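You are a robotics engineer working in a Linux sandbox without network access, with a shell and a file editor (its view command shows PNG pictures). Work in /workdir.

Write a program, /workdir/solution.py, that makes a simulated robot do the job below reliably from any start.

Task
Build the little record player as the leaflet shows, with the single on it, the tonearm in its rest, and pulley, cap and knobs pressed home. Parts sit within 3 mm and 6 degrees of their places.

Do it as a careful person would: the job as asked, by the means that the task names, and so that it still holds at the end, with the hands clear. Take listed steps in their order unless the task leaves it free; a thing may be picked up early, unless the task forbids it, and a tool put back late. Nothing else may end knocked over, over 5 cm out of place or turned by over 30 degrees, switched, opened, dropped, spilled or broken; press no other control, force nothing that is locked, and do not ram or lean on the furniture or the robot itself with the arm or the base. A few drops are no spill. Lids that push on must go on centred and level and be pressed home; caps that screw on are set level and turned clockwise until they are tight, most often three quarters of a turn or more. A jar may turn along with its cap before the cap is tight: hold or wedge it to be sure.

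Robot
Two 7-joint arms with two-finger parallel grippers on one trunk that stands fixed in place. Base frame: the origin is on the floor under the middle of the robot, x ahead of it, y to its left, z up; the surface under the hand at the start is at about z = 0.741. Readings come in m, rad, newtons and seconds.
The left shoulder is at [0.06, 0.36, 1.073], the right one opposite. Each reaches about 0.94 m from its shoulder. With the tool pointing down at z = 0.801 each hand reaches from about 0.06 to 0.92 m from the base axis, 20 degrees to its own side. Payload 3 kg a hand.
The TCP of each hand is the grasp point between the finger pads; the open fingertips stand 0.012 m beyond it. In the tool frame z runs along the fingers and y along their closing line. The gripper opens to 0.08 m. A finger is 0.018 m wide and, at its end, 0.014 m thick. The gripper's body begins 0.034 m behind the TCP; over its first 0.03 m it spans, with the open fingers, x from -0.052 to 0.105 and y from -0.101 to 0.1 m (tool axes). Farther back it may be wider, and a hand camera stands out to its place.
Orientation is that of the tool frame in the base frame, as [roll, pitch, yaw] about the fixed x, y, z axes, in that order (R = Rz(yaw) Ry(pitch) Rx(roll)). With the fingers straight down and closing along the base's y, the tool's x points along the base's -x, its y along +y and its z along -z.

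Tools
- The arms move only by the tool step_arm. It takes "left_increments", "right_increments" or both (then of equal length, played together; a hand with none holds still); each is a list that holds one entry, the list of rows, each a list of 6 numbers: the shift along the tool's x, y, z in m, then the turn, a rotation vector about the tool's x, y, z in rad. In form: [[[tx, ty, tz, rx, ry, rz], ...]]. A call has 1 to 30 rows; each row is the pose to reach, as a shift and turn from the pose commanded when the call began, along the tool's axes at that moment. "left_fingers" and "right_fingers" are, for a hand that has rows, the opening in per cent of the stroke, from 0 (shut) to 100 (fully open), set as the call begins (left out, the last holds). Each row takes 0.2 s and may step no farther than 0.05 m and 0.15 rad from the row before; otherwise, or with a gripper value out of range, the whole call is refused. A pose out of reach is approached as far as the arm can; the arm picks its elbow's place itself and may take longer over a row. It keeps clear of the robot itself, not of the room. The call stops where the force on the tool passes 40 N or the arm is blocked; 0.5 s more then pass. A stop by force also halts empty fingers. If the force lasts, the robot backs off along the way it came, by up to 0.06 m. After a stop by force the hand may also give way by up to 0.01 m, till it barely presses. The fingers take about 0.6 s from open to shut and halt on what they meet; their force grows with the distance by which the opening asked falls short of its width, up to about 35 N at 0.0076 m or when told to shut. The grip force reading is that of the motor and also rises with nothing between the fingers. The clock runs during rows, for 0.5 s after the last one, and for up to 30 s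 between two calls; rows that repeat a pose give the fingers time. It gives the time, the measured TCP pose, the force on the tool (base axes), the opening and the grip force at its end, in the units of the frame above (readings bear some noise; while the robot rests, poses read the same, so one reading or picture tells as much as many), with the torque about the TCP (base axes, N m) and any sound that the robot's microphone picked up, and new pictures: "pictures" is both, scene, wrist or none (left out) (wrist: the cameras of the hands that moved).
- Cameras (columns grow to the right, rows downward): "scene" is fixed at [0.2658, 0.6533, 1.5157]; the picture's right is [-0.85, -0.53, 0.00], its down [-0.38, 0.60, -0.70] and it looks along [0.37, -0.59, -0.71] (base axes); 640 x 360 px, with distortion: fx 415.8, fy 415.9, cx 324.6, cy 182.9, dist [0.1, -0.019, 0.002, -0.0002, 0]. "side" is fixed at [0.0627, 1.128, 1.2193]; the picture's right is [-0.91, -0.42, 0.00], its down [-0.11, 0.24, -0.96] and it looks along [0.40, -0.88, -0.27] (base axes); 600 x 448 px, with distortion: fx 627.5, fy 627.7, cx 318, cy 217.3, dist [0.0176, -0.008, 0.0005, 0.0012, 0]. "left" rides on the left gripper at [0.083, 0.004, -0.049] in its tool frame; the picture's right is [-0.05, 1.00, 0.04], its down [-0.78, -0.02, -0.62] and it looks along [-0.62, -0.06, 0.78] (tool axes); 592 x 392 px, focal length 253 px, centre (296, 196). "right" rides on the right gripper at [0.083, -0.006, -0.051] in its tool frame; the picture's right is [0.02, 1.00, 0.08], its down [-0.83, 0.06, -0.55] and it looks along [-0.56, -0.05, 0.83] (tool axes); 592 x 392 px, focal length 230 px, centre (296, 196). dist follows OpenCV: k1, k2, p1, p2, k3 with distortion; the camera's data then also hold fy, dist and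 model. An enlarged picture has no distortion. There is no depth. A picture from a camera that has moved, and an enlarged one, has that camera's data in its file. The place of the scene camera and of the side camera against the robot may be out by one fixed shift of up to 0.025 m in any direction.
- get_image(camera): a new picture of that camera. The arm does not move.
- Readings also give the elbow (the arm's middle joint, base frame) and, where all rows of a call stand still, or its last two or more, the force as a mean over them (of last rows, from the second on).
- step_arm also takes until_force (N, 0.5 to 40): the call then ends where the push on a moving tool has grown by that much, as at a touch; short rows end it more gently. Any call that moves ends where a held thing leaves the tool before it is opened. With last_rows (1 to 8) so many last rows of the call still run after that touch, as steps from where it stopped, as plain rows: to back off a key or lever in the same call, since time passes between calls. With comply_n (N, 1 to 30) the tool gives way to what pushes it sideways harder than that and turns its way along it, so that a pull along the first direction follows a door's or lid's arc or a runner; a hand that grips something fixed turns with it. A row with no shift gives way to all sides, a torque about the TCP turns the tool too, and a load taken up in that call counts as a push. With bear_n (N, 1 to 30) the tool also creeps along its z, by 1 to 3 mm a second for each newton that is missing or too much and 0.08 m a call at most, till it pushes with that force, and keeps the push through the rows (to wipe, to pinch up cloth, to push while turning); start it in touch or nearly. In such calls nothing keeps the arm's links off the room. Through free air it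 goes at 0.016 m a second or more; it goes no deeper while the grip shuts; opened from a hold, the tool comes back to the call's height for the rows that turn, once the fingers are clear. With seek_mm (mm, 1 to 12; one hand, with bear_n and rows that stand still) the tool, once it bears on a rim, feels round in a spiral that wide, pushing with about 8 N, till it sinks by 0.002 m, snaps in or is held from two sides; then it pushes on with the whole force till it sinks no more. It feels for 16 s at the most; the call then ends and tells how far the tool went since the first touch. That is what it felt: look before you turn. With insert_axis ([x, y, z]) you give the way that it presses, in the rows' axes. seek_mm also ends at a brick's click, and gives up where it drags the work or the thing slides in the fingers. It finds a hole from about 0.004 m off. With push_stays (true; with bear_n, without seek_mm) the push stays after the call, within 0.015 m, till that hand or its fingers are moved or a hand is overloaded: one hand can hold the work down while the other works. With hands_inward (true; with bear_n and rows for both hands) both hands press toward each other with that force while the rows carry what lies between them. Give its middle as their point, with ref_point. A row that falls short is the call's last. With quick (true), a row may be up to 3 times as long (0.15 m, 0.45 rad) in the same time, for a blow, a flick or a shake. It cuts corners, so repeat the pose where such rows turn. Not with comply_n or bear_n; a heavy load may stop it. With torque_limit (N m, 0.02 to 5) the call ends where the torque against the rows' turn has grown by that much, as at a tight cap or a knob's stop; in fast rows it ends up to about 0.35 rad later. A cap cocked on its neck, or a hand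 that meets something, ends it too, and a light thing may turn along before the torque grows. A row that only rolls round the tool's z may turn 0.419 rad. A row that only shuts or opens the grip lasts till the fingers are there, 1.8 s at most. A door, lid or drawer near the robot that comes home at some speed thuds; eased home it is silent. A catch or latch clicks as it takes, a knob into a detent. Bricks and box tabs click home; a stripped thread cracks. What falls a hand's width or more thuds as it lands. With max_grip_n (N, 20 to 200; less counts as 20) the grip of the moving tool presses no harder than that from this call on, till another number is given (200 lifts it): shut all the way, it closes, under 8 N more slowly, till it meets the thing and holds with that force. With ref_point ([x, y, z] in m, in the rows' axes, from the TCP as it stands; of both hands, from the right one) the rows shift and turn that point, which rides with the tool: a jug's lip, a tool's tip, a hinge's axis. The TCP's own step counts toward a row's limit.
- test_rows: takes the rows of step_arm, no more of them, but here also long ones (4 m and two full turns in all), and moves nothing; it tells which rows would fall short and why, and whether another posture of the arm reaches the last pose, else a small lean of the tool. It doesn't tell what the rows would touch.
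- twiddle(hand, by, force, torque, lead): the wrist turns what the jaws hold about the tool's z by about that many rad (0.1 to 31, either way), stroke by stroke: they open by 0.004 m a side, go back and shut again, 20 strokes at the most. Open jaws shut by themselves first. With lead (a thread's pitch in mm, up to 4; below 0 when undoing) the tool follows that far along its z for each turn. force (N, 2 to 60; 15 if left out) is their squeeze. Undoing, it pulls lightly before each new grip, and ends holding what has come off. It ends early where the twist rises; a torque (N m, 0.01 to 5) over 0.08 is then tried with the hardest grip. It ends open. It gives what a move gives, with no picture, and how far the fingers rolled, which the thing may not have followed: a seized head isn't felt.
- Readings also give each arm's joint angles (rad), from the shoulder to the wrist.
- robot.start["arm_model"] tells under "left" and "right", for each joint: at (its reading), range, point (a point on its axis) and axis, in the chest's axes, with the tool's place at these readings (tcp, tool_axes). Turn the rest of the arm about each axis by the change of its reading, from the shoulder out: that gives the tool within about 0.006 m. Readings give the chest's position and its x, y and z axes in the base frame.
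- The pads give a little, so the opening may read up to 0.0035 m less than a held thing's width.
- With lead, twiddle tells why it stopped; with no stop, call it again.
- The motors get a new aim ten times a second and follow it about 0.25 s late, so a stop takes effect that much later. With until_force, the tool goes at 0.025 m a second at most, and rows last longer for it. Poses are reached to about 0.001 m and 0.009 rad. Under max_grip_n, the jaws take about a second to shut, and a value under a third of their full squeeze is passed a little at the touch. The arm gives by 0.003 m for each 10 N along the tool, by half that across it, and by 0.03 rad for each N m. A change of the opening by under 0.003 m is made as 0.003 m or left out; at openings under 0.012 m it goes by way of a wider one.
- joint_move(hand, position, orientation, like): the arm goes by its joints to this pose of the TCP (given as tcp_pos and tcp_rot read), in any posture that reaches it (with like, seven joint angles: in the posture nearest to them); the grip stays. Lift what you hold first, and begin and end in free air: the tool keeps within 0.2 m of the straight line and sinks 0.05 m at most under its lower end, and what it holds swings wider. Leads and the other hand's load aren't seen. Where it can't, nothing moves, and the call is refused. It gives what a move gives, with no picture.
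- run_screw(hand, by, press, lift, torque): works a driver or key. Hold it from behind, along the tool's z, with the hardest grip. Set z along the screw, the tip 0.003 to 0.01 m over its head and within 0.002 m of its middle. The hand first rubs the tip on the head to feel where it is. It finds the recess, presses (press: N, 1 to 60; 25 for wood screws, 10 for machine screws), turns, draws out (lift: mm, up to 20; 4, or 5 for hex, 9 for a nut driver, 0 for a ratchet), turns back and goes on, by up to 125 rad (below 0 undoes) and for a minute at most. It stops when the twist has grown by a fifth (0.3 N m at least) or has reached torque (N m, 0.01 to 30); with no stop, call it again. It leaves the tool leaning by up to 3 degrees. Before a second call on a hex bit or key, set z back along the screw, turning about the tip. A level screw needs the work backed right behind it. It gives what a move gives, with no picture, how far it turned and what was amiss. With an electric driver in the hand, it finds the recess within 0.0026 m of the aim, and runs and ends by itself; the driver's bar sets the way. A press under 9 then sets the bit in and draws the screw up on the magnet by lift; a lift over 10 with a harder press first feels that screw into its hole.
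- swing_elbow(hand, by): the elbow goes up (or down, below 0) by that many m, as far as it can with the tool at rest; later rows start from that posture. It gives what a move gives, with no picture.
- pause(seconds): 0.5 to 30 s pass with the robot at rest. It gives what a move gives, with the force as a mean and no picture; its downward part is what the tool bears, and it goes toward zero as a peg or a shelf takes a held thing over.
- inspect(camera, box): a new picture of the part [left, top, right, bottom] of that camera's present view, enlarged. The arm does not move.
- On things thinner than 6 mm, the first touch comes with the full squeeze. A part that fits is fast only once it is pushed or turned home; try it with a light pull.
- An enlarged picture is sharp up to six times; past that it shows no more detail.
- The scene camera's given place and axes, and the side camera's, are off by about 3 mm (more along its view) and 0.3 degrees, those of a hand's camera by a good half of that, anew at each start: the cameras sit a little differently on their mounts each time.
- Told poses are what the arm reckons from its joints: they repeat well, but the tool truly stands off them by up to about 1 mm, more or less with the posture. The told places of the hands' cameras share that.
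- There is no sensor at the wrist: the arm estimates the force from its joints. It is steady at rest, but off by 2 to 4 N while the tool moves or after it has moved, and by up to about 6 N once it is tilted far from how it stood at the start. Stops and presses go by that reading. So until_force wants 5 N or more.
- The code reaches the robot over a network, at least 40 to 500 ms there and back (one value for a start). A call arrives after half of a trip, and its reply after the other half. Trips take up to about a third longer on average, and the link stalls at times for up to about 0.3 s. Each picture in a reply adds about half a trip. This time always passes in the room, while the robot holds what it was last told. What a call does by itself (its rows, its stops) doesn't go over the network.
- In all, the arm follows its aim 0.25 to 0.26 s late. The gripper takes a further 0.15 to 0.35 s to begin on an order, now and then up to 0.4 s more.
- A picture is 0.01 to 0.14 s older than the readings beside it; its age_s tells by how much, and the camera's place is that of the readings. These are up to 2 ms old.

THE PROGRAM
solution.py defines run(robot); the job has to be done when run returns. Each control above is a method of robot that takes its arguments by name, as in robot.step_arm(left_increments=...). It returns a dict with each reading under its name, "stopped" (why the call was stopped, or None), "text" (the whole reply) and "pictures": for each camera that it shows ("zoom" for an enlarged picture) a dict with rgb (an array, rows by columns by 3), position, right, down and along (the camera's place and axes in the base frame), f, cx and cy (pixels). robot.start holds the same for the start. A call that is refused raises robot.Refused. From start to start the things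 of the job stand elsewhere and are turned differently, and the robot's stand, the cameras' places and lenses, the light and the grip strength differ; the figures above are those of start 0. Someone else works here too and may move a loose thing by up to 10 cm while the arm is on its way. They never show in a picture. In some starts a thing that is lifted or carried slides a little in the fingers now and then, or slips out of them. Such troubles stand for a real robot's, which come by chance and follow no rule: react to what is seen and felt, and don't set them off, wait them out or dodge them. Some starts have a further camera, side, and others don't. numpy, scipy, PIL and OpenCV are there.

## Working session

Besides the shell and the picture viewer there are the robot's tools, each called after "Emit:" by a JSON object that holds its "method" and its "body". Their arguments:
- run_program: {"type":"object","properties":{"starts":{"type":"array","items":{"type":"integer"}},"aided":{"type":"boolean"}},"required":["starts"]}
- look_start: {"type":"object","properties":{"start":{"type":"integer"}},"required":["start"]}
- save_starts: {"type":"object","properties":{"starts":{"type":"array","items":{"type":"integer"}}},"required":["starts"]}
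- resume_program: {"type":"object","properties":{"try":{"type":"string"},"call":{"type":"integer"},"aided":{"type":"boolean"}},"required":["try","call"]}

Start 0 reads:
clock: 0.0
left_tcp_pos: [0.6556, 0.2352, 1.0855]
left_tcp_rot: [-3.141, -0.002, -3.138]
left_wrist_force: [0.0, 0.0, 0.0]
left_moment: [0.0, 0.0, 0.0]
left_gripper_width: 0.0799
left_finger_force: 0.1
left_joint angles: [0.124, 0.175, 0.089, 1.808, -0.017, 1.162, 0.222]
left_elbow: [0.194, 0.336, 1.3701]
right_tcp_pos: [0.5993, -0.2729, 1.0603]
right_tcp_rot: [3.141, 0.002, 3.142]
right_wrist_force: [0.0, 0.0, 0.0]
right_moment: [0.0, 0.0, 0.0]
right_gripper_width: 0.0799
right_finger_force: 0.1
right_joint angles: [0.086, 0.007, 0.073, 2.089, 0.0, 1.044, 0.161]
right_elbow: [0.1441, -0.3469, 1.388]
chest position: [-0.0001, -0.0001, 1.0729]
chest axes: [[1.0, 0.0002, 0.0], [-0.0002, 1.0, 0.0], [0.0, 0.0, 1.0]]
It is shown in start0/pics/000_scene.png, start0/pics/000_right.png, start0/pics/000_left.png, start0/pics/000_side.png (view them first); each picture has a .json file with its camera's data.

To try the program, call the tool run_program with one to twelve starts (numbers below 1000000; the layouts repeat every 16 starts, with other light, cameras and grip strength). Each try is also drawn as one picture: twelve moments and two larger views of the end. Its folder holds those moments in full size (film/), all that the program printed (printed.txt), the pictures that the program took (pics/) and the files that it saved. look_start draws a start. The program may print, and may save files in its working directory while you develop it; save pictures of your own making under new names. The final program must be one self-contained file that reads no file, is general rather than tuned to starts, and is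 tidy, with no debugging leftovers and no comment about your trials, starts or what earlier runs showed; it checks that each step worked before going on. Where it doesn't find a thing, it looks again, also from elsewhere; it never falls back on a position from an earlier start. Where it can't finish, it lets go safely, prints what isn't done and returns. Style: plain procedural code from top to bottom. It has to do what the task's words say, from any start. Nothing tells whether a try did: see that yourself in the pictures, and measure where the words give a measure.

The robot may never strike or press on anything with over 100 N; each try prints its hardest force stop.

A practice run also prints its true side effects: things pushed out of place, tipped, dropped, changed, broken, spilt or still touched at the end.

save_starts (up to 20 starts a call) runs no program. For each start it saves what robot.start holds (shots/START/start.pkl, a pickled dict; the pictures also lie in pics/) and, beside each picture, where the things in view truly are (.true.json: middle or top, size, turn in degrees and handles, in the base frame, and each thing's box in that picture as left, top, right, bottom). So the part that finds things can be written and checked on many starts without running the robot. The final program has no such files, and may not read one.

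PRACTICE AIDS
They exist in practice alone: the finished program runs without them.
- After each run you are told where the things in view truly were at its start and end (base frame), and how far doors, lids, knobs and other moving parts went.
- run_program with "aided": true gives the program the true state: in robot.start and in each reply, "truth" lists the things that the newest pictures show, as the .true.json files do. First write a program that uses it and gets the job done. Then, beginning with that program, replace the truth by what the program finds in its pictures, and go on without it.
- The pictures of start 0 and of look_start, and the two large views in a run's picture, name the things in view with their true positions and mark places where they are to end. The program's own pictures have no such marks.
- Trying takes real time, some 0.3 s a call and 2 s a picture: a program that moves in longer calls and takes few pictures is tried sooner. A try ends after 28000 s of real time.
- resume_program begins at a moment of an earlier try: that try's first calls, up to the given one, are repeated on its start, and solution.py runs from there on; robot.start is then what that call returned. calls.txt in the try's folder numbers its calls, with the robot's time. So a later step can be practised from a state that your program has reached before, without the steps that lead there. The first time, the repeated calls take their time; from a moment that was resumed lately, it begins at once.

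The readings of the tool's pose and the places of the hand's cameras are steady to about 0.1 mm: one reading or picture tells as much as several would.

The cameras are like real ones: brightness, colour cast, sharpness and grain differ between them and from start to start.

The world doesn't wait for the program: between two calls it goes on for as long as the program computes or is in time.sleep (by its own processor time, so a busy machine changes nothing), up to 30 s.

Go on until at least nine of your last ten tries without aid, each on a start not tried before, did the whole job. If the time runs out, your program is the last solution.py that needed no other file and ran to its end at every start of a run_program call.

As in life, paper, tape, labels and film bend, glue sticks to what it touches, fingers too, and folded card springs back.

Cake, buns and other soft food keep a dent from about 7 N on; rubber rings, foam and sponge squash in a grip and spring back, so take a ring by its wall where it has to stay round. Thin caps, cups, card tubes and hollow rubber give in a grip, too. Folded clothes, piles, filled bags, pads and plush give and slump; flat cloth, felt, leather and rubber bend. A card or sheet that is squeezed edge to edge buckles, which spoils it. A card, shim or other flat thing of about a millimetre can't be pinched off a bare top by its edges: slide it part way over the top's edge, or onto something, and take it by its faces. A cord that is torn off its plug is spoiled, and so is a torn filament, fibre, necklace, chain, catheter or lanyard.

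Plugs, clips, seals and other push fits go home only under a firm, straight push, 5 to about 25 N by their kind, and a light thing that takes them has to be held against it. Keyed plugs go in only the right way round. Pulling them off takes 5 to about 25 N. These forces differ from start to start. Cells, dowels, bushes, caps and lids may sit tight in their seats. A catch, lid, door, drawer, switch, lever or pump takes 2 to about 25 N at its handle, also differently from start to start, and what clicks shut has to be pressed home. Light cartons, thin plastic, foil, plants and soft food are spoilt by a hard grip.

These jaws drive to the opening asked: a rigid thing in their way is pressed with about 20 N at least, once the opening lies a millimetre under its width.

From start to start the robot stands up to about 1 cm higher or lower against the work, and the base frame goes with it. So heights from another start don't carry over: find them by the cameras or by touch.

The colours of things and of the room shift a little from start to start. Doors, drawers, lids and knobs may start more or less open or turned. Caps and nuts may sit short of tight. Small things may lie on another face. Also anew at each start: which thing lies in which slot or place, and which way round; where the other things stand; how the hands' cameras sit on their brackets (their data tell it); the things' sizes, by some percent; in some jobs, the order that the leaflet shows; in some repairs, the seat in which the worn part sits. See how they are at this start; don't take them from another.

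```bash
cd /workdir && ls -laR . | head -50 && cat start0/pics/*.json && nproc && free -g
```

```text
.:
total 16
drwxr-xr-x  4 agent agent 4096 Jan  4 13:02 .
drwxr-xr-x 22 root  root  4096 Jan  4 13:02 ..
drwxr-xr-x  2 agent agent 4096 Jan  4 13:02 pics
drwxr-xr-x  3 agent agent 4096 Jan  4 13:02 start0

./pics:
total 8
drwxr-xr-x 2 agent agent 4096 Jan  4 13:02 .
drwxr-xr-x 4 agent agent 4096 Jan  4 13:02 ..

./start0:
total 12
drwxr-xr-x 3 agent agent 4096 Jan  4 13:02 .
drwxr-xr-x 4 agent agent 4096 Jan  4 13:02 ..
drwxr-xr-x 2 agent agent 4096 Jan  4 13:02 pics

./start0/pics:
total 1608
drwxr-xr-x 2 agent agent   4096 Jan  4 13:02 .
drwxr-xr-x 3 agent agent   4096 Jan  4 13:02 ..
-rw-r--r-- 1 agent agent    199 Jan  1  1970 000_left.json
-rw-r--r-- 1 agent agent 392278 Jan  1  1970 000_left.png
-rw-r--r-- 1 agent agent    199 Jan  1  1970 000_right.json
-rw-r--r-- 1 agent agent 392548 Jan  1  1970 000_right.png
-rw-r--r-- 1 agent agent    272 Jan  1  1970 000_scene.json
-rw-r--r-- 1 agent agent 404527 Jan  1  1970 000_scene.png
-rw-r--r-- 1 agent agent    275 Jan  1  1970 000_side.json
-rw-r--r-- 1 agent agent 427075 Jan  1  1970 000_side.png
{"position": [0.5724, 0.2389, 1.1342], "right": [0.0471, 0.9983, -0.0348], "down": [0.7846, -0.0153, 0.6199], "along": [0.6183, -0.0565, -0.784], "f": 253.3, "cx": 296.0, "cy": 196.0, "age_s": 0.026}{"position": [0.5173, -0.279, 1.1112], "right": [-0.0247, 0.9966, -0.0789], "down": [0.8308, 0.0643, 0.5528], "along": [0.5559, -0.052, -0.8296], "f": 230.5, "cx": 296.0, "cy": 196.0, "age_s": 0.018}{"position": [0.2658, 0.6533, 1.5157], "right": [-0.8459, -0.5333, 0.0], "down": [-0.3802, 0.603, -0.7014], "along": [0.3741, -0.5933, -0.7128], "f": 415.8, "cx": 324.6, "cy": 182.9, "fy": 415.9, "dist": [0.1, -0.019, 0.002, -0.0002,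 0], "model": "radial", "age_s": 0.041}{"position": [0.0627, 1.128, 1.2193], "right": [-0.9096, -0.4155, 0.0], "down": [-0.1108, 0.2425, -0.9638], "along": [0.4005, -0.8767, -0.2666], "f": 627.5, "cx": 318.0, "cy": 217.3, "fy": 627.7, "dist": [0.0176, -0.008, 0.0005, 0.0012, 0], "model": "radial", "age_s": 0.039}2
               total        used        free      shared  buff/cache   available
Mem:               3           0           3           0           0           3
Swap:              0           0           0
```

View /workdir/start0/pics/000_scene.png

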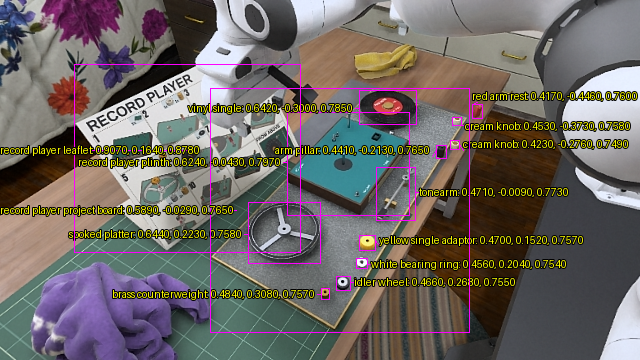

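View /workdir/start0/pics/000_right.png

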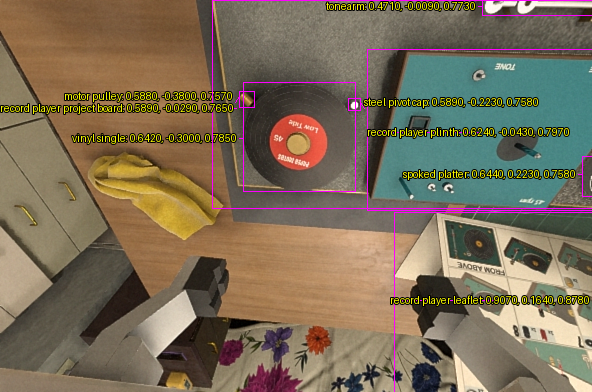

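View /workdir/start0/pics/000_left.png

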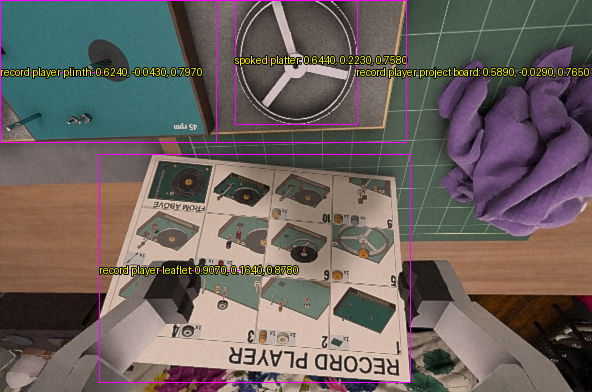

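View /workdir/start0/pics/000_side.png

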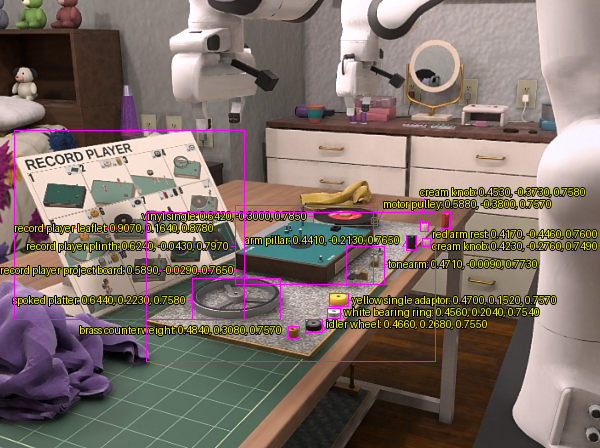

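Emit:
{"method": "save_starts", "body": {"starts": [0,1,2,3,4,5,6,7,8,9,10,11,12,13,14,15]}}

```text
shots/0: start.pkl, pics/000_scene.true.json, pics/000_right.true.json, pics/000_left.true.json, pics/000_side.true.json
shots/1: start.pkl, pics/000_scene.true.json, pics/000_right.true.json, pics/000_left.true.json, pics/000_side.true.json
shots/2: start.pkl, pics/000_scene.true.json, pics/000_right.true.json, pics/000_left.true.json, pics/000_side.true.json
shots/3: start.pkl, pics/000_scene.true.json, pics/000_right.true.json, pics/000_left.true.json, pics/000_side.true.json
shots/4: start.pkl, pics/000_scene.true.json, pics/000_right.true.json, pics/000_left.true.json, pics/000_side.true.json
shots/5: start.pkl, pics/000_scene.true.json, pics/000_right.true.json, pics/000_left.true.json, pics/000_side.true.json
shots/6: start.pkl, pics/000_scene.true.json, pics/000_right.true.json, pics/000_left.true.json, pics/000_side.true.json
shots/7: start.pkl, pics/000_scene.true.json, pics/000_right.true.json, pics/000_left.true.json, pics/000_side.true.json
shots/8: start.pkl, pics/000_scene.true.json, pics/000_right.true.json, pics/000_left.true.json, pics/000_side.true.json
shots/9: start.pkl, pics/000_scene.true.json, pics/000_right.true.json, pics/000_left.true.json, pics/000_side.true.json
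shots/10: start.pkl, pics/000_scene.true.json, pics/000_right.true.json, pics/000_left.true.json, pics/000_side.true.json
shots/11: start.pkl, pics/000_scene.true.json, pics/000_right.true.json, pics/000_left.true.json, pics/000_side.true.json
shots/12: start.pkl, pics/000_scene.true.json, pics/000_right.true.json, pics/000_left.true.json, pics/000_side.true.json
shots/13: start.pkl, pics/000_scene.true.json, pics/000_right.true.json, pics/000_left.true.json, pics/000_side.true.json
shots/14: start.pkl, pics/000_scene.true.json, pics/000_right.true.json, pics/000_left.true.json, pics/000_side.true.json
shots/15: start.pkl, pics/000_scene.true.json, pics/000_right.true.json, pics/000_left.true.json, pics/000_side.true.json
```

```bash
cd /workdir && ls shots/0 shots/0/pics && cat shots/0/pics/000_scene.true.json && echo && cat shots/0/pics/000_right.true.json && python3 -c "
import pickle
d=pickle.load(open('shots/0/start.pkl','rb'))
for k,v in d.items():
    if k=='pictures':
        for c,p in v.items():
            print(c,{kk:(vv if kk!='rgb' else vv.shape) for kk,vv in p.items()})
    else: print(k,repr(v))
"; python3 -V; pip list 2>/dev/null
```

```text
shots/0:
pics
start.pkl

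shots/0/pics:
000_left.json
000_left.png
000_left.true.json
000_right.json
000_right.png
000_right.true.json
000_scene.json
000_scene.png
000_scene.true.json
000_side.json
000_side.png
000_side.true.json
{"time_s": 0.0, "things": [{"name": "record player plinth", "centre": [0.624, -0.043, 0.797], "size": [0.273, 0.207, 0.093], "yaw": -90.0, "tilt": 0, "foot_top_z": [0.751, 0.844], "box": [287, 112, 409, 215]}, {"name": "idler wheel", "centre": [0.466, 0.268, 0.755], "size": [0.028, 0.028, 0.009], "yaw": 49.0, "tilt": 0, "foot_top_z": [0.751, 0.76], "box": [336, 276, 350, 290]}, {"name": "white bearing ring", "centre": [0.456, 0.204, 0.754], "size": [0.023, 0.021, 0.008], "yaw": -23.0, "tilt": 0, "foot_top_z": [0.751, 0.758], "box": [356, 258, 367, 268]}, {"name": "spoked platter", "centre": [0.644, 0.223, 0.758], "size": [0.16, 0.16, 0.015], "yaw": 167.0, "tilt": 0, "foot_top_z": [0.751, 0.766], "box": [248, 202, 320, 263]}, {"name": "yellow single adaptor", "centre": [0.47, 0.152, 0.757], "size": [0.035, 0.035, 0.012], "yaw": -76.0, "tilt": 0, "foot_top_z": [0.751, 0.763], "box": [359, 235, 375, 250]}, {"name": "vinyl single", "centre": [0.642, -0.3, 0.785], "size": [0.165, 0.165, 0.002], "yaw": -104.0, "tilt": 0, "foot_top_z": [0.784, 0.786], "box": [359, 90, 416, 124]}, {"name": "arm pillar", "centre": [0.441, -0.213, 0.765], "size": [0.021, 0.02, 0.028], "yaw": -116.0, "tilt": 0, "foot_top_z": [0.751, 0.779], "box": [436, 145, 446, 158]}, {"name": "red arm rest", "centre": [0.417, -0.446, 0.76], "size": [0.017, 0.011, 0.038], "yaw": -120.0, "tilt": 0, "foot_top_z": [0.741, 0.779], "box": [472, 104, 482, 118]}, {"name": "tonearm", "centre": [0.471, -0.009, 0.773], "size": [0.028, 0.187, 0.023], "yaw": -180.0, "tilt": 0, "foot_top_z": [0.762, 0.785], "box": [376, 167,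 415, 220]}, {"name": "brass counterweight", "centre": [0.484, 0.308, 0.757], "size": [0.017, 0.016, 0.013], "yaw": -11.0, "tilt": 0, "foot_top_z": [0.751, 0.764], "box": [321, 288, 329, 299]}, {"name": "motor pulley", "centre": [0.588, -0.38, 0.757], "size": [0.013, 0.013, 0.018], "yaw": 40.0, "tilt": 90, "foot_top_z": [0.751, 0.764]}, {"name": "steel pivot cap", "centre": [0.589, -0.223, 0.758], "size": [0.015, 0.015, 0.015], "yaw": -4.0, "tilt": 0, "foot_top_z": [0.751, 0.766]}, {"name": "cream knob", "centre": [0.423, -0.276, 0.749], "size": [0.021, 0.021, 0.015], "yaw": 144.0, "tilt": 0, "foot_top_z": [0.741, 0.756], "box": [450, 140, 459, 149]}, {"name": "cream knob", "centre": [0.453, -0.373, 0.758], "size": [0.021, 0.021, 0.015], "yaw": -7.0, "tilt": 0, "foot_top_z": [0.751, 0.766], "box": [452, 117, 461, 125]}, {"name": "record player leaflet", "centre": [0.907, 0.164, 0.878], "size": [0.434, 0.199, 0.274], "yaw": -98.0, "tilt": 0, "foot_top_z": [0.741, 1.016], "box": [74, 64, 300, 252]}, {"name": "record player project board", "centre": [0.589, -0.029, 0.765], "size": [0.773, 0.311, 0.048], "yaw": -90.0, "tilt": 0, "foot_top_z": [0.741, 0.789], "box": [210, 88, 469, 332]}]}
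{"time_s": 0.0, "things": [{"name": "record player plinth", "centre": [0.624, -0.043, 0.797], "size": [0.273, 0.207, 0.093], "yaw": -90.0, "tilt": 0, "foot_top_z": [0.751, 0.844], "box": [367, 49, 592, 210]}, {"name": "idler wheel", "centre": [0.466, 0.268, 0.755], "size": [0.028, 0.028, 0.009], "yaw": 49.0, "tilt": 0, "foot_top_z": [0.751, 0.76]}, {"name": "white bearing ring", "centre": [0.456, 0.204, 0.754], "size": [0.023, 0.021, 0.008], "yaw": -23.0, "tilt": 0, "foot_top_z": [0.751, 0.758]}, {"name": "spoked platter", "centre": [0.644, 0.223, 0.758], "size": [0.16, 0.16, 0.015], "yaw": 167.0, "tilt": 0, "foot_top_z": [0.751, 0.766], "box": [582, 156, 592, 196]}, {"name": "yellow single adaptor", "centre": [0.47, 0.152, 0.757], "size": [0.035, 0.035, 0.012], "yaw": -76.0, "tilt": 0, "foot_top_z": [0.751, 0.763]}, {"name": "vinyl single", "centre": [0.642, -0.3, 0.785], "size": [0.165, 0.165, 0.002], "yaw": -104.0, "tilt": 0, "foot_top_z": [0.784, 0.786], "box": [243, 82, 355, 191]}, {"name": "arm pillar", "centre": [0.441, -0.213, 0.765], "size": [0.021, 0.02, 0.028], "yaw": -116.0, "tilt": 0, "foot_top_z": [0.751, 0.779]}, {"name": "red arm rest", "centre": [0.417, -0.446, 0.76], "size": [0.017, 0.011, 0.038], "yaw": -120.0, "tilt": 0, "foot_top_z": [0.741, 0.779]}, {"name": "tonearm", "centre": [0.471, -0.009, 0.773], "size": [0.028, 0.187, 0.023], "yaw": -180.0, "tilt": 0, "foot_top_z": [0.762, 0.785], "box": [482, 0, 592, 15]}, {"name": "brass counterweight", "centre": [0.484, 0.308, 0.757], "size": [0.017, 0.016, 0.013], "yaw": -11.0, "tilt": 0, "foot_top_z": [0.751, 0.764]}, {"name": "motor pulley", "centre": [0.588, -0.38, 0.757], "size": [0.013, 0.013, 0.018], "yaw": 40.0, "tilt": 90, "foot_top_z": [0.751, 0.764], "box": [239, 91, 254, 107]}, {"name": "steel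 pivot cap", "centre": [0.589, -0.223, 0.758], "size": [0.015, 0.015, 0.015], "yaw": -4.0, "tilt": 0, "foot_top_z": [0.751, 0.766], "box": [348, 98, 360, 110]}, {"name": "cream knob", "centre": [0.423, -0.276, 0.749], "size": [0.021, 0.021, 0.015], "yaw": 144.0, "tilt": 0, "foot_top_z": [0.741, 0.756]}, {"name": "cream knob", "centre": [0.453, -0.373, 0.758], "size": [0.021, 0.021, 0.015], "yaw": -7.0, "tilt": 0, "foot_top_z": [0.751, 0.766]}, {"name": "record player leaflet", "centre": [0.907, 0.164, 0.878], "size": [0.434, 0.199, 0.274], "yaw": -98.0, "tilt": 0, "foot_top_z": [0.741, 1.016], "box": [394, 212, 592, 392]}, {"name": "record player project board", "centre": [0.589, -0.029, 0.765], "size": [0.773, 0.311, 0.048], "yaw": -90.0, "tilt": 0, "foot_top_z": [0.741, 0.789], "box": [212, 0, 592, 208]}]}stopped None
text 'clock: 0.0\nleft_tcp_pos: [0.6556, 0.2352, 1.0855]\nleft_tcp_rot: [-3.141, -0.002, -3.138]\nleft_wrist_force: [0.0, 0.0, 0.0]\nleft_moment: [0.0, 0.0, 0.0]\nleft_gripper_width: 0.0799\nleft_finger_force: 0.1\nleft_joint angles: [0.124, 0.175, 0.089, 1.808, -0.017, 1.162, 0.222]\nleft_elbow: [0.194, 0.336, 1.3701]\nright_tcp_pos: [0.5993, -0.2729, 1.0603]\nright_tcp_rot: [3.141, 0.002, 3.142]\nright_wrist_force: [0.0, 0.0, 0.0]\nright_moment: [0.0, 0.0, 0.0]\nright_gripper_width: 0.0799\nright_finger_force: 0.1\nright_joint angles: [0.086, 0.007, 0.073, 2.089, 0.0, 1.044, 0.161]\nright_elbow: [0.1441, -0.3469, 1.388]\nchest position: [-0.0001, -0.0001, 1.0729]\nchest axes: [[1.0, 0.0002, 0.0], [-0.0002, 1.0, 0.0], [0.0, 0.0, 1.0]]'
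clock 0.0
left_tcp_pos [0.6556, 0.2352, 1.0855]
left_tcp_rot [-3.141, -0.002, -3.138]
left_wrist_force [0.0, 0.0, 0.0]
left_moment [0.0, 0.0, 0.0]
left_gripper_width 0.0799
left_finger_force 0.1
left_joint angles [0.124, 0.175, 0.089, 1.808, -0.017, 1.162, 0.222]
left_elbow [0.194, 0.336, 1.3701]
right_tcp_pos [0.5993, -0.2729, 1.0603]
right_tcp_rot [3.141, 0.002, 3.142]
right_wrist_force [0.0, 0.0, 0.0]
right_moment [0.0, 0.0, 0.0]
right_gripper_width 0.0799
right_finger_force 0.1
right_joint angles [0.086, 0.007, 0.073, 2.089, 0.0, 1.044, 0.161]
right_elbow [0.1441, -0.3469, 1.388]
chest position [-0.0001, -0.0001, 1.0729]
chest axes [[1.0, 0.0002, 0.0], [-0.0002, 1.0, 0.0], [0.0, 0.0, 1.0]]
scene {'position': array([0.2658, 0.6533, 1.5157]), 'right': array([-0.8459, -0.5333,  0.    ]), 'down': array([-0.3802,  0.603 , -0.7014]), 'along': array([ 0.3741, -0.5933, -0.7128]), 'f': 415.8, 'cx': 324.6, 'cy': 182.9, 'fy': 415.9, 'dist': array([ 0.1   , -0.019 ,  0.002 , -0.0002,  0.    ]), 'model': 'radial', 'age_s': 0.041, 'rgb': (360, 640, 3)}
right {'position': array([ 0.5173, -0.279 ,  1.1112]), 'right': array([-0.0247,  0.9966, -0.0789]), 'down': array([0.8308, 0.0643, 0.5528]), 'along': array([ 0.5559, -0.052 , -0.8296]), 'f': 230.5, 'cx': 296.0, 'cy': 196.0, 'age_s': 0.018, 'rgb': (392, 592, 3)}
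left {'position': array([0.5724, 0.2389, 1.1342]), 'right': array([ 0.0471,  0.9983, -0.0348]), 'down': array([ 0.7846, -0.0153,  0.6199]), 'along': array([ 0.6183, -0.0565, -0.784 ]), 'f': 253.3, 'cx': 296.0, 'cy': 196.0, 'age_s': 0.026, 'rgb': (392, 592, 3)}
side {'position': array([0.0627, 1.128 , 1.2193]), 'right': array([-0.9096, -0.4155,  0.    ]), 'down': array([-0.1108,  0.2425, -0.9638]), 'along': array([ 0.4005, -0.8767, -0.2666]), 'f': 627.5, 'cx': 318.0, 'cy': 217.3, 'fy': 627.7, 'dist': array([ 0.0176, -0.008 ,  0.0005,  0.0012,  0.    ]), 'model': 'radial', 'age_s': 0.039, 'rgb': (448, 600, 3)}
arm_model {'left': {'at': [0.12357, 0.17436, 0.08866, 1.80729, -0.01658, 1.16239, 0.22148], 'range': [[-2.86234, 2.86234], [-1.72788, 1.72788], [-2.86234, 2.86234], [0.10472, 3.03687], [-2.86234, 2.86234], [-0.57596, 3.12414], [-3.64774, 2.07694]], 'point': [[0.06, 0.36, 0.0], [0.06, 0.36, 0.0], [0.1144, 0.3532, 0.3112], [0.1938, 0.336, 0.2969], [0.5701, 0.2543, 0.2194], [0.5701, 0.2543, 0.2194], [0.6558, 0.2353, 0.1123]], 'axis': [[0.0, 0.0, -1.0], [0.1233, 0.9924, 0.0], [-0.1722, 0.0214, -0.9848], [0.2093, 0.9777, -0.0154], [-0.8954, 0.1979, 0.3988], [0.2158, 0.9764, -0.0001], [0.0017, -0.0003, 1.0]], 'slides': [False, False, False, False, False, False, False], 'tcp': [0.6557, 0.2353, 0.0123], 'tool_axes': [[-1.0, -0.004, 0.0017], [-0.004, 1.0, 0.0003], [-0.0017, 0.0003, -1.0]]}, 'right': {'at': [0.08622, 0.00646, 0.07383, 2.08951, -0.00052, 1.04458, 0.16092], 'range': [[-2.86234, 2.86234], [-1.72788, 1.72788], [-2.86234, 2.86234], [0.10472, 3.03687], [-2.86234, 2.86234], [-0.57596, 3.12414], [-3.64774, 2.07694]], 'point': [[0.06, -0.36, 0.0], [0.06, -0.36, 0.0], [0.0621, -0.3598, 0.316], [0.1435, -0.3467, 0.3155], [0.5123, -0.2871, 0.1943], [0.5123, -0.2871, 0.1943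], [0.5993, -0.273, 0.0874]], 'axis': [[0.0, 0.0, 1.0], [-0.0861, 0.9963, 0.0], [0.0065, 0.0006, 1.0], [-0.1593, 0.9872, 0.0005], [0.8541, 0.1381, -0.5015], [-0.1596, 0.9872, 0.0001], [0.0009, 0.0002, -1.0]], 'slides': [False, False, False, False, False, False, False], 'tcp': [0.5994, -0.273, -0.0126], 'tool_axes': [[-1.0, 0.0006, -0.0009], [0.0006, 1.0, 0.0002], [0.0009, 0.0002, -1.0]]}}
Python 3.13.15
```

```bash
cd /workdir && python3 -c "
import json
for s in range(16):
    t=json.load(open(f'shots/{s}/pics/000_scene.true.json'))['things']
    print('start',s)
    for x in t: print('   ',x['name'].ljust(28),x['centre'],x['size'],x['yaw'],x['tilt'],x['foot_top_z'], {k:v for k,v in x.items() if k not in ('name','centre','size','yaw','tilt','foot_top_z','box')})
"; python3 -c "
import numpy, scipy, cv2, PIL; print(numpy.__version__, scipy.__version__, cv2.__version__, PIL.__version__)"; python3 -c "import torch"; python3 -c "import sklearn"; python3 -c "import matplotlib"; which gcc g++ cc
```

```text
start 0
    record player plinth         [0.624, -0.043, 0.797] [0.273, 0.207, 0.093] -90.0 0 [0.751, 0.844] {}
    idler wheel                  [0.466, 0.268, 0.755] [0.028, 0.028, 0.009] 49.0 0 [0.751, 0.76] {}
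    white bearing ring           [0.456, 0.204, 0.754] [0.023, 0.021, 0.008] -23.0 0 [0.751, 0.758] {}
    spoked platter               [0.644, 0.223, 0.758] [0.16, 0.16, 0.015] 167.0 0 [0.751, 0.766] {}
    yellow single adaptor        [0.47, 0.152, 0.757] [0.035, 0.035, 0.012] -76.0 0 [0.751, 0.763] {}
    vinyl single                 [0.642, -0.3, 0.785] [0.165, 0.165, 0.002] -104.0 0 [0.784, 0.786] {}
    arm pillar                   [0.441, -0.213, 0.765] [0.021, 0.02, 0.028] -116.0 0 [0.751, 0.779] {}
    red arm rest                 [0.417, -0.446, 0.76] [0.017, 0.011, 0.038] -120.0 0 [0.741, 0.779] {}
    tonearm                      [0.471, -0.009, 0.773] [0.028, 0.187, 0.023] -180.0 0 [0.762, 0.785] {}
    brass counterweight          [0.484, 0.308, 0.757] [0.017, 0.016, 0.013] -11.0 0 [0.751, 0.764] {}
    motor pulley                 [0.588, -0.38, 0.757] [0.013, 0.013, 0.018] 40.0 90 [0.751, 0.764] {}
    steel pivot cap              [0.589, -0.223, 0.758] [0.015, 0.015, 0.015] -4.0 0 [0.751, 0.766] {}
    cream knob                   [0.423, -0.276, 0.749] [0.021, 0.021, 0.015] 144.0 0 [0.741, 0.756] {}
    cream knob                   [0.453, -0.373, 0.758] [0.021, 0.021, 0.015] -7.0 0 [0.751, 0.766] {}
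    record player leaflet        [0.907, 0.164, 0.878] [0.434, 0.199, 0.274] -98.0 0 [0.741, 1.016] {}
    record player project board  [0.589, -0.029, 0.765] [0.773, 0.311, 0.048] -90.0 0 [0.741, 0.789] {}
start 1
    record player plinth         [0.621, 0.137, 0.803] [0.286, 0.217, 0.098] -88.0 0 [0.754, 0.852] {}
    idler wheel                  [0.383, 0.359, 0.759] [0.03, 0.03, 0.01] 90.0 0 [0.754, 0.763] {}
    white bearing ring           [0.432, 0.46, 0.758] [0.024, 0.023, 0.008] 5.0 0 [0.754, 0.761] {}
    spoked platter               [0.547, 0.384, 0.761] [0.168, 0.168, 0.016] -71.0 0 [0.754, 0.769] {}
    yellow single adaptor        [0.46, 0.294, 0.76] [0.037, 0.037, 0.013] 68.0 0 [0.754, 0.766] {}
    vinyl single                 [0.649, -0.159, 0.789] [0.173, 0.173, 0.002] 104.0 0 [0.788, 0.79] {}
    arm pillar                   [0.463, -0.24, 0.768] [0.022, 0.021, 0.03] -37.0 0 [0.754, 0.783] {}
    red arm rest                 [0.51, -0.207, 0.774] [0.018, 0.012, 0.04] 22.0 0 [0.754, 0.794] {}
    tonearm                      [0.444, 0.13, 0.777] [0.03, 0.195, 0.024] -174.0 0 [0.765, 0.789] {}
    brass counterweight          [0.68, -0.26, 0.76] [0.018, 0.017, 0.014] -10.0 0 [0.754, 0.767] {}
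    motor pulley                 [0.383, 0.472, 0.76] [0.014, 0.014, 0.019] 83.0 90 [0.754, 0.767] {}
    steel pivot cap              [0.439, -0.145, 0.761] [0.016, 0.016, 0.016] 81.0 0 [0.754, 0.769] {}
    cream knob                   [0.412, 0.055, 0.761] [0.022, 0.022, 0.016] -104.0 0 [0.754, 0.769] {}
    cream knob                   [0.448, -0.096, 0.761] [0.022, 0.022, 0.016] 106.0 0 [0.754, 0.769] {}
    record player project board  [0.569, 0.121, 0.769] [0.81, 0.326, 0.05] -84.0 0 [0.744, 0.794] {}
start 2
    record player plinth         [0.684, 0.013, 0.794] [0.268, 0.203, 0.092] -93.0 0 [0.749, 0.84] {}
    idler wheel                  [0.524, 0.276, 0.753] [0.028, 0.028, 0.009] -35.0 0 [0.749, 0.758] {}
    white bearing ring           [0.47, 0.184, 0.75] [0.022, 0.021, 0.007] -127.0 46 [0.736, 0.763] {}
    spoked platter               [0.672, 0.308, 0.756] [0.157, 0.157, 0.015] -129.0 0 [0.749, 0.763] {}
    yellow single adaptor        [0.503, 0.18, 0.755] [0.035, 0.035, 0.012] 68.0 0 [0.749, 0.761] {}
    vinyl single                 [0.73, -0.241, 0.782] [0.162, 0.162, 0.002] -51.0 0 [0.781, 0.783] {}
    arm pillar                   [0.483, -0.093, 0.753] [0.02, 0.019, 0.028] -164.0 0 [0.739, 0.767] {}
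    red arm rest                 [0.494, -0.132, 0.758] [0.017, 0.011, 0.037] -177.0 0 [0.739, 0.777] {}
    tonearm                      [0.53, 0.025, 0.771] [0.028, 0.183, 0.022] -173.0 0 [0.76, 0.782] {}
    brass counterweight          [0.804, -0.132, 0.755] [0.017, 0.016, 0.013] 80.0 0 [0.749, 0.762] {}
    motor pulley                 [0.612, 0.192, 0.755] [0.013, 0.013, 0.018] 22.0 90 [0.749, 0.762] {}
    steel pivot cap              [0.747, -0.335, 0.756] [0.015, 0.015, 0.015] 128.0 0 [0.749, 0.763] {}
    cream knob                   [0.529, -0.21, 0.756] [0.02, 0.02, 0.015] -38.0 0 [0.749, 0.763] {}
    cream knob                   [0.554, -0.175, 0.756] [0.02, 0.02, 0.015] 46.0 0 [0.749, 0.763] {}
    record player project board  [0.647, 0.019, 0.763] [0.758, 0.305, 0.047] -83.0 0 [0.739, 0.787] {}
    record player leaflet        [0.94, 0.119, 0.872] [0.421, 0.193, 0.266] -84.0 0 [0.739, 1.005] {}
start 3
    record player plinth         [0.641, 0.001, 0.802] [0.283, 0.215, 0.097] -105.0 0 [0.754, 0.85] {}
    idler wheel                  [0.546, 0.286, 0.758] [0.029, 0.029, 0.01] -37.0 0 [0.754, 0.763] {}
    white bearing ring           [0.722, 0.35, 0.757] [0.023, 0.022, 0.008] -9.0 0 [0.754, 0.761] {}
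    spoked platter               [0.716, 0.235, 0.761] [0.166, 0.166, 0.016] -87.0 0 [0.754, 0.769] {}
    yellow single adaptor        [0.536, 0.206, 0.76] [0.036, 0.036, 0.013] -128.0 0 [0.754, 0.766] {}
    vinyl single                 [0.637, -0.296, 0.789] [0.171, 0.171, 0.002] 102.0 0 [0.788, 0.79] {}
    arm pillar                   [0.595, -0.441, 0.754] [0.021, 0.02, 0.029] 172.0 90 [0.741, 0.767] {}
    red arm rest                 [0.456, -0.102, 0.773] [0.018, 0.012, 0.04] 109.0 0 [0.754, 0.793] {}
    tonearm                      [0.495, 0.026, 0.777] [0.029, 0.193, 0.023] 174.0 0 [0.765, 0.789] {}
    brass counterweight          [0.443, -0.285, 0.76] [0.018, 0.017, 0.014] -72.0 0 [0.754, 0.767] {}
    motor pulley                 [0.585, 0.348, 0.76] [0.014, 0.014, 0.019] -152.0 90 [0.754, 0.767] {}
    steel pivot cap              [0.508, -0.208, 0.761] [0.016, 0.016, 0.016] 178.0 0 [0.754, 0.769] {}
    cream knob                   [0.516, -0.167, 0.761] [0.021, 0.021, 0.016] 145.0 0 [0.754, 0.769] {}
    cream knob                   [0.43, -0.322, 0.761] [0.021, 0.021, 0.016] 136.0 0 [0.754, 0.769] {}
    record player project board  [0.614, -0.007, 0.769] [0.8, 0.322, 0.05] -96.0 0 [0.744, 0.794] {}
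2.3.5 1.16.1 4.12.0 12.3.0Traceback (most recent call last):
  File "<string>", line 6, in <module>
    for x in t: print('   ',x['name'].ljust(28),x['centre'],x['size'],x['yaw'],x['tilt'],x['foot_top_z'], {k:v for k,v in x.items() if k not in ('name','centre','size','yaw','tilt','foot_top_z','box')})
                                                            ~^^^^^^^^
KeyError: 'size'
Traceback (most recent call last):
  File "<string>", line 1, in <module>
    import torch
ModuleNotFoundError: No module named 'torch'
Traceback (most recent call last):
  File "<string>", line 1, in <module>
    import sklearn
ModuleNotFoundError: No module named 'sklearn'
Traceback (most recent call last):
  File "<string>", line 1, in <module>
    import matplotlib
ModuleNotFoundError: No module named 'matplotlib'
which: no gcc in (/usr/local/sbin:/usr/local/bin:/usr/sbin:/usr/bin:/sbin:/bin)
which: no g++ in (/usr/local/sbin:/usr/local/bin:/usr/sbin:/usr/bin:/sbin:/bin)
which: no cc in (/usr/local/sbin:/usr/local/bin:/usr/sbin:/usr/bin:/sbin:/bin)
```

```bash
cd /workdir && mkdir -p view && python3 -c "
from PIL import Image
for g in range(2):
  im=Image.new('RGB',(640*3,360*3))
  for i in range(8):
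    s=g*8+i
    im.paste(Image.open(f'shots/{s}/pics/000_scene.png'),(640*(i%3),360*(i//3)))
  im.save(f'view/scenes{g}.png')
import pickle
for s in range(16):
    d=pickle.load(open(f'shots/{s}/start.pkl','rb'))
    print(s,d['left_tcp_pos'],d['right_tcp_pos'],d['chest position'],[(c,p['rgb'].shape,p['f'],p['position'].round(2).tolist()) for c,p in d['pictures'].items()])
"
```

```text
0 [0.6556, 0.2352, 1.0855] [0.5993, -0.2729, 1.0603] [-0.0001, -0.0001, 1.0729] [('scene', (360, 640, 3), 415.8, [0.27, 0.65, 1.52]), ('right', (392, 592, 3), 230.5, [0.52, -0.28, 1.11]), ('left', (392, 592, 3), 253.3, [0.57, 0.24, 1.13]), ('side', (448, 600, 3), 627.5, [0.06, 1.13, 1.22])]
1 [0.4788, 0.2401, 1.0166] [0.5209, -0.2049, 1.104] [-0.0001, -0.0, 1.0732] [('scene', (360, 640, 3), 443.4, [0.11, -0.58, 1.39]), ('right', (392, 592, 3), 247.3, [0.43, -0.2, 1.16]), ('left', (392, 592, 3), 207.9, [0.39, 0.24, 1.07]), ('side', (448, 600, 3), 516.1, [0.33, 0.93, 1.28])]
2 [0.6045, 0.1863, 1.0535] [0.5076, -0.2762, 1.0151] [0.0, -0.0, 1.0731] [('scene', (360, 640, 3), 474.2, [0.08, 0.66, 1.41]), ('right', (392, 592, 3), 220.4, [0.42, -0.28, 1.07]), ('left', (392, 592, 3), 226.8, [0.52, 0.19, 1.1]), ('side', (448, 600, 3), 536.6, [1.33, -0.34, 1.25])]
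3 [0.5414, 0.1495, 1.0594] [0.5885, -0.3763, 1.0552] [-0.0001, 0.0001, 1.0729] [('scene', (360, 640, 3), 414.0, [1.01, -0.55, 1.55]), ('right', (392, 592, 3), 226.0, [0.5, -0.37, 1.11]), ('left', (392, 592, 3), 215.5, [0.45, 0.15, 1.11]), ('side', (448, 600, 3), 499.3, [0.24, 0.71, 1.29])]
4 [0.5102, 0.2008, 1.1046] [0.5544, -0.2204, 1.1078] [-0.0, -0.0, 1.0728] [('scene', (360, 640, 3), 478.9, [0.04, 0.74, 1.72]), ('right', (392, 592, 3), 240.7, [0.47, -0.22, 1.16]), ('left', (392, 592, 3), 225.7, [0.43, 0.2, 1.16]), ('side', (448, 600, 3), 572.3, [0.06, -0.57, 1.28])]
5 [0.5927, -0.1058, 1.0403] [0.4129, -0.53, 1.0224] [-0.0001, -0.0, 1.073] [('scene', (360, 640, 3), 451.4, [1.18, -0.47, 1.43]), ('right', (392, 592, 3), 210.5, [0.33, -0.53, 1.07]), ('left', (392, 592, 3), 224.6, [0.5, -0.1, 1.09]), ('side', (448, 600, 3), 495.6, [0.39, 0.67, 1.28])]
6 [0.5821, 0.1673, 1.0137] [0.5347, -0.3371, 1.0337] [-0.0, -0.0001, 1.0728] [('scene', (360, 640, 3), 420.8, [1.09, -0.29, 1.6]), ('right', (392, 592, 3), 237.1, [0.45, -0.34, 1.09]), ('left', (392, 592, 3), 253.5, [0.49, 0.17, 1.06]), ('side', (448, 600, 3), 571.3, [-0.03, -0.68, 1.29])]
7 [0.6621, 0.2198, 1.0919] [0.4734, -0.2107, 1.0386] [0.0, -0.0001, 1.0732] [('scene', (360, 640, 3), 424.9, [0.4, 0.72, 1.5]), ('right', (392, 592, 3), 252.2, [0.39, -0.21, 1.09]), ('left', (392, 592, 3), 229.6, [0.58, 0.22, 1.14]), ('side', (448, 600, 3), 609.0, [0.02, 1.47, 1.57])]
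8 [0.6416, 0.1356, 1.0797] [0.5724, -0.3099, 1.1005] [0.0001, 0.0001, 1.073] [('scene', (360, 640, 3), 373.3, [0.13, -0.62, 1.46]), ('right', (392, 592, 3), 243.5, [0.49, -0.31, 1.15]), ('left', (392, 592, 3), 253.0, [0.55, 0.14, 1.13]), ('side', (448, 600, 3), 592.0, [0.07, 0.72, 1.07])]
9 [0.5297, 0.1107, 1.0894] [0.4516, -0.2944, 1.0464] [0.0001, 0.0002, 1.0731] [('scene', (360, 640, 3), 395.5, [1.02, -0.24, 1.65]), ('right', (392, 592, 3), 239.5, [0.36, -0.29, 1.1]), ('left', (392, 592, 3), 215.4, [0.44, 0.12, 1.14]), ('side', (448, 600, 3), 485.1, [0.49, 0.83, 1.19])]
10 [0.5846, -0.0972, 1.0908] [0.38, -0.415, 1.028] [-0.0001, 0.0001, 1.073] [('scene', (360, 640, 3), 399.5, [0.67, -0.87, 1.48]), ('right', (392, 592, 3), 258.1, [0.3, -0.42, 1.08]), ('left', (392, 592, 3), 223.1, [0.5, -0.09, 1.14]), ('side', (448, 600, 3), 597.0, [0.36, 0.98, 1.41])]
11 [0.578, 0.1714, 1.0717] [0.6078, -0.3302, 1.0821] [-0.0002, 0.0001, 1.073] [('scene', (360, 640, 3), 425.9, [1.18, 0.05, 1.58]), ('right', (392, 592, 3), 220.9, [0.52, -0.33, 1.13]), ('left', (392, 592, 3), 254.4, [0.49, 0.17, 1.12]), ('side', (448, 600, 3), 602.9, [0.12, -0.73, 1.26])]
12 [0.4081, 0.0449, 1.0736] [0.5424, -0.3563, 1.0784] [-0.0001, -0.0001, 1.0729] [('scene', (360, 640, 3), 488.5, [1.06, -0.39, 1.62]), ('right', (392, 592, 3), 209.3, [0.46, -0.36, 1.13]), ('left', (392, 592, 3), 231.5, [0.33, 0.05, 1.12]), ('side', (448, 600, 3), 587.1, [0.11, 0.74, 1.32])]
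13 [0.6777, 0.1592, 1.1019] [0.5682, -0.2889, 1.0747] [-0.0001, -0.0001, 1.0729] [('scene', (360, 640, 3), 483.7, [0.25, 0.55, 1.56]), ('right', (392, 592, 3), 260.4, [0.48, -0.29, 1.12]), ('left', (392, 592, 3), 213.7, [0.59, 0.16, 1.15]), ('side', (448, 600, 3), 609.0, [0.34, 1.14, 1.4])]
14 [0.6218, 0.2124, 1.098] [0.632, -0.2935, 1.0472] [0.0001, -0.0, 1.0731] [('scene', (360, 640, 3), 388.8, [0.01, 0.73, 1.38]), ('right', (392, 592, 3), 237.7, [0.54, -0.3, 1.1]), ('left', (392, 592, 3), 248.9, [0.54, 0.21, 1.15]), ('side', (448, 600, 3), 472.4, [0.34, -0.76, 1.27])]
15 [0.5407, 0.2397, 1.0158] [0.555, -0.3158, 1.1097] [-0.0001, -0.0, 1.0732] [('scene', (360, 640, 3), 425.6, [1.24, -0.11, 1.61]), ('right', (392, 592, 3), 221.1, [0.46, -0.31, 1.16]), ('left', (392, 592, 3), 227.4, [0.46, 0.24, 1.07]), ('side', (448, 600, 3), 529.9, [0.36, -0.8, 1.21])]
```

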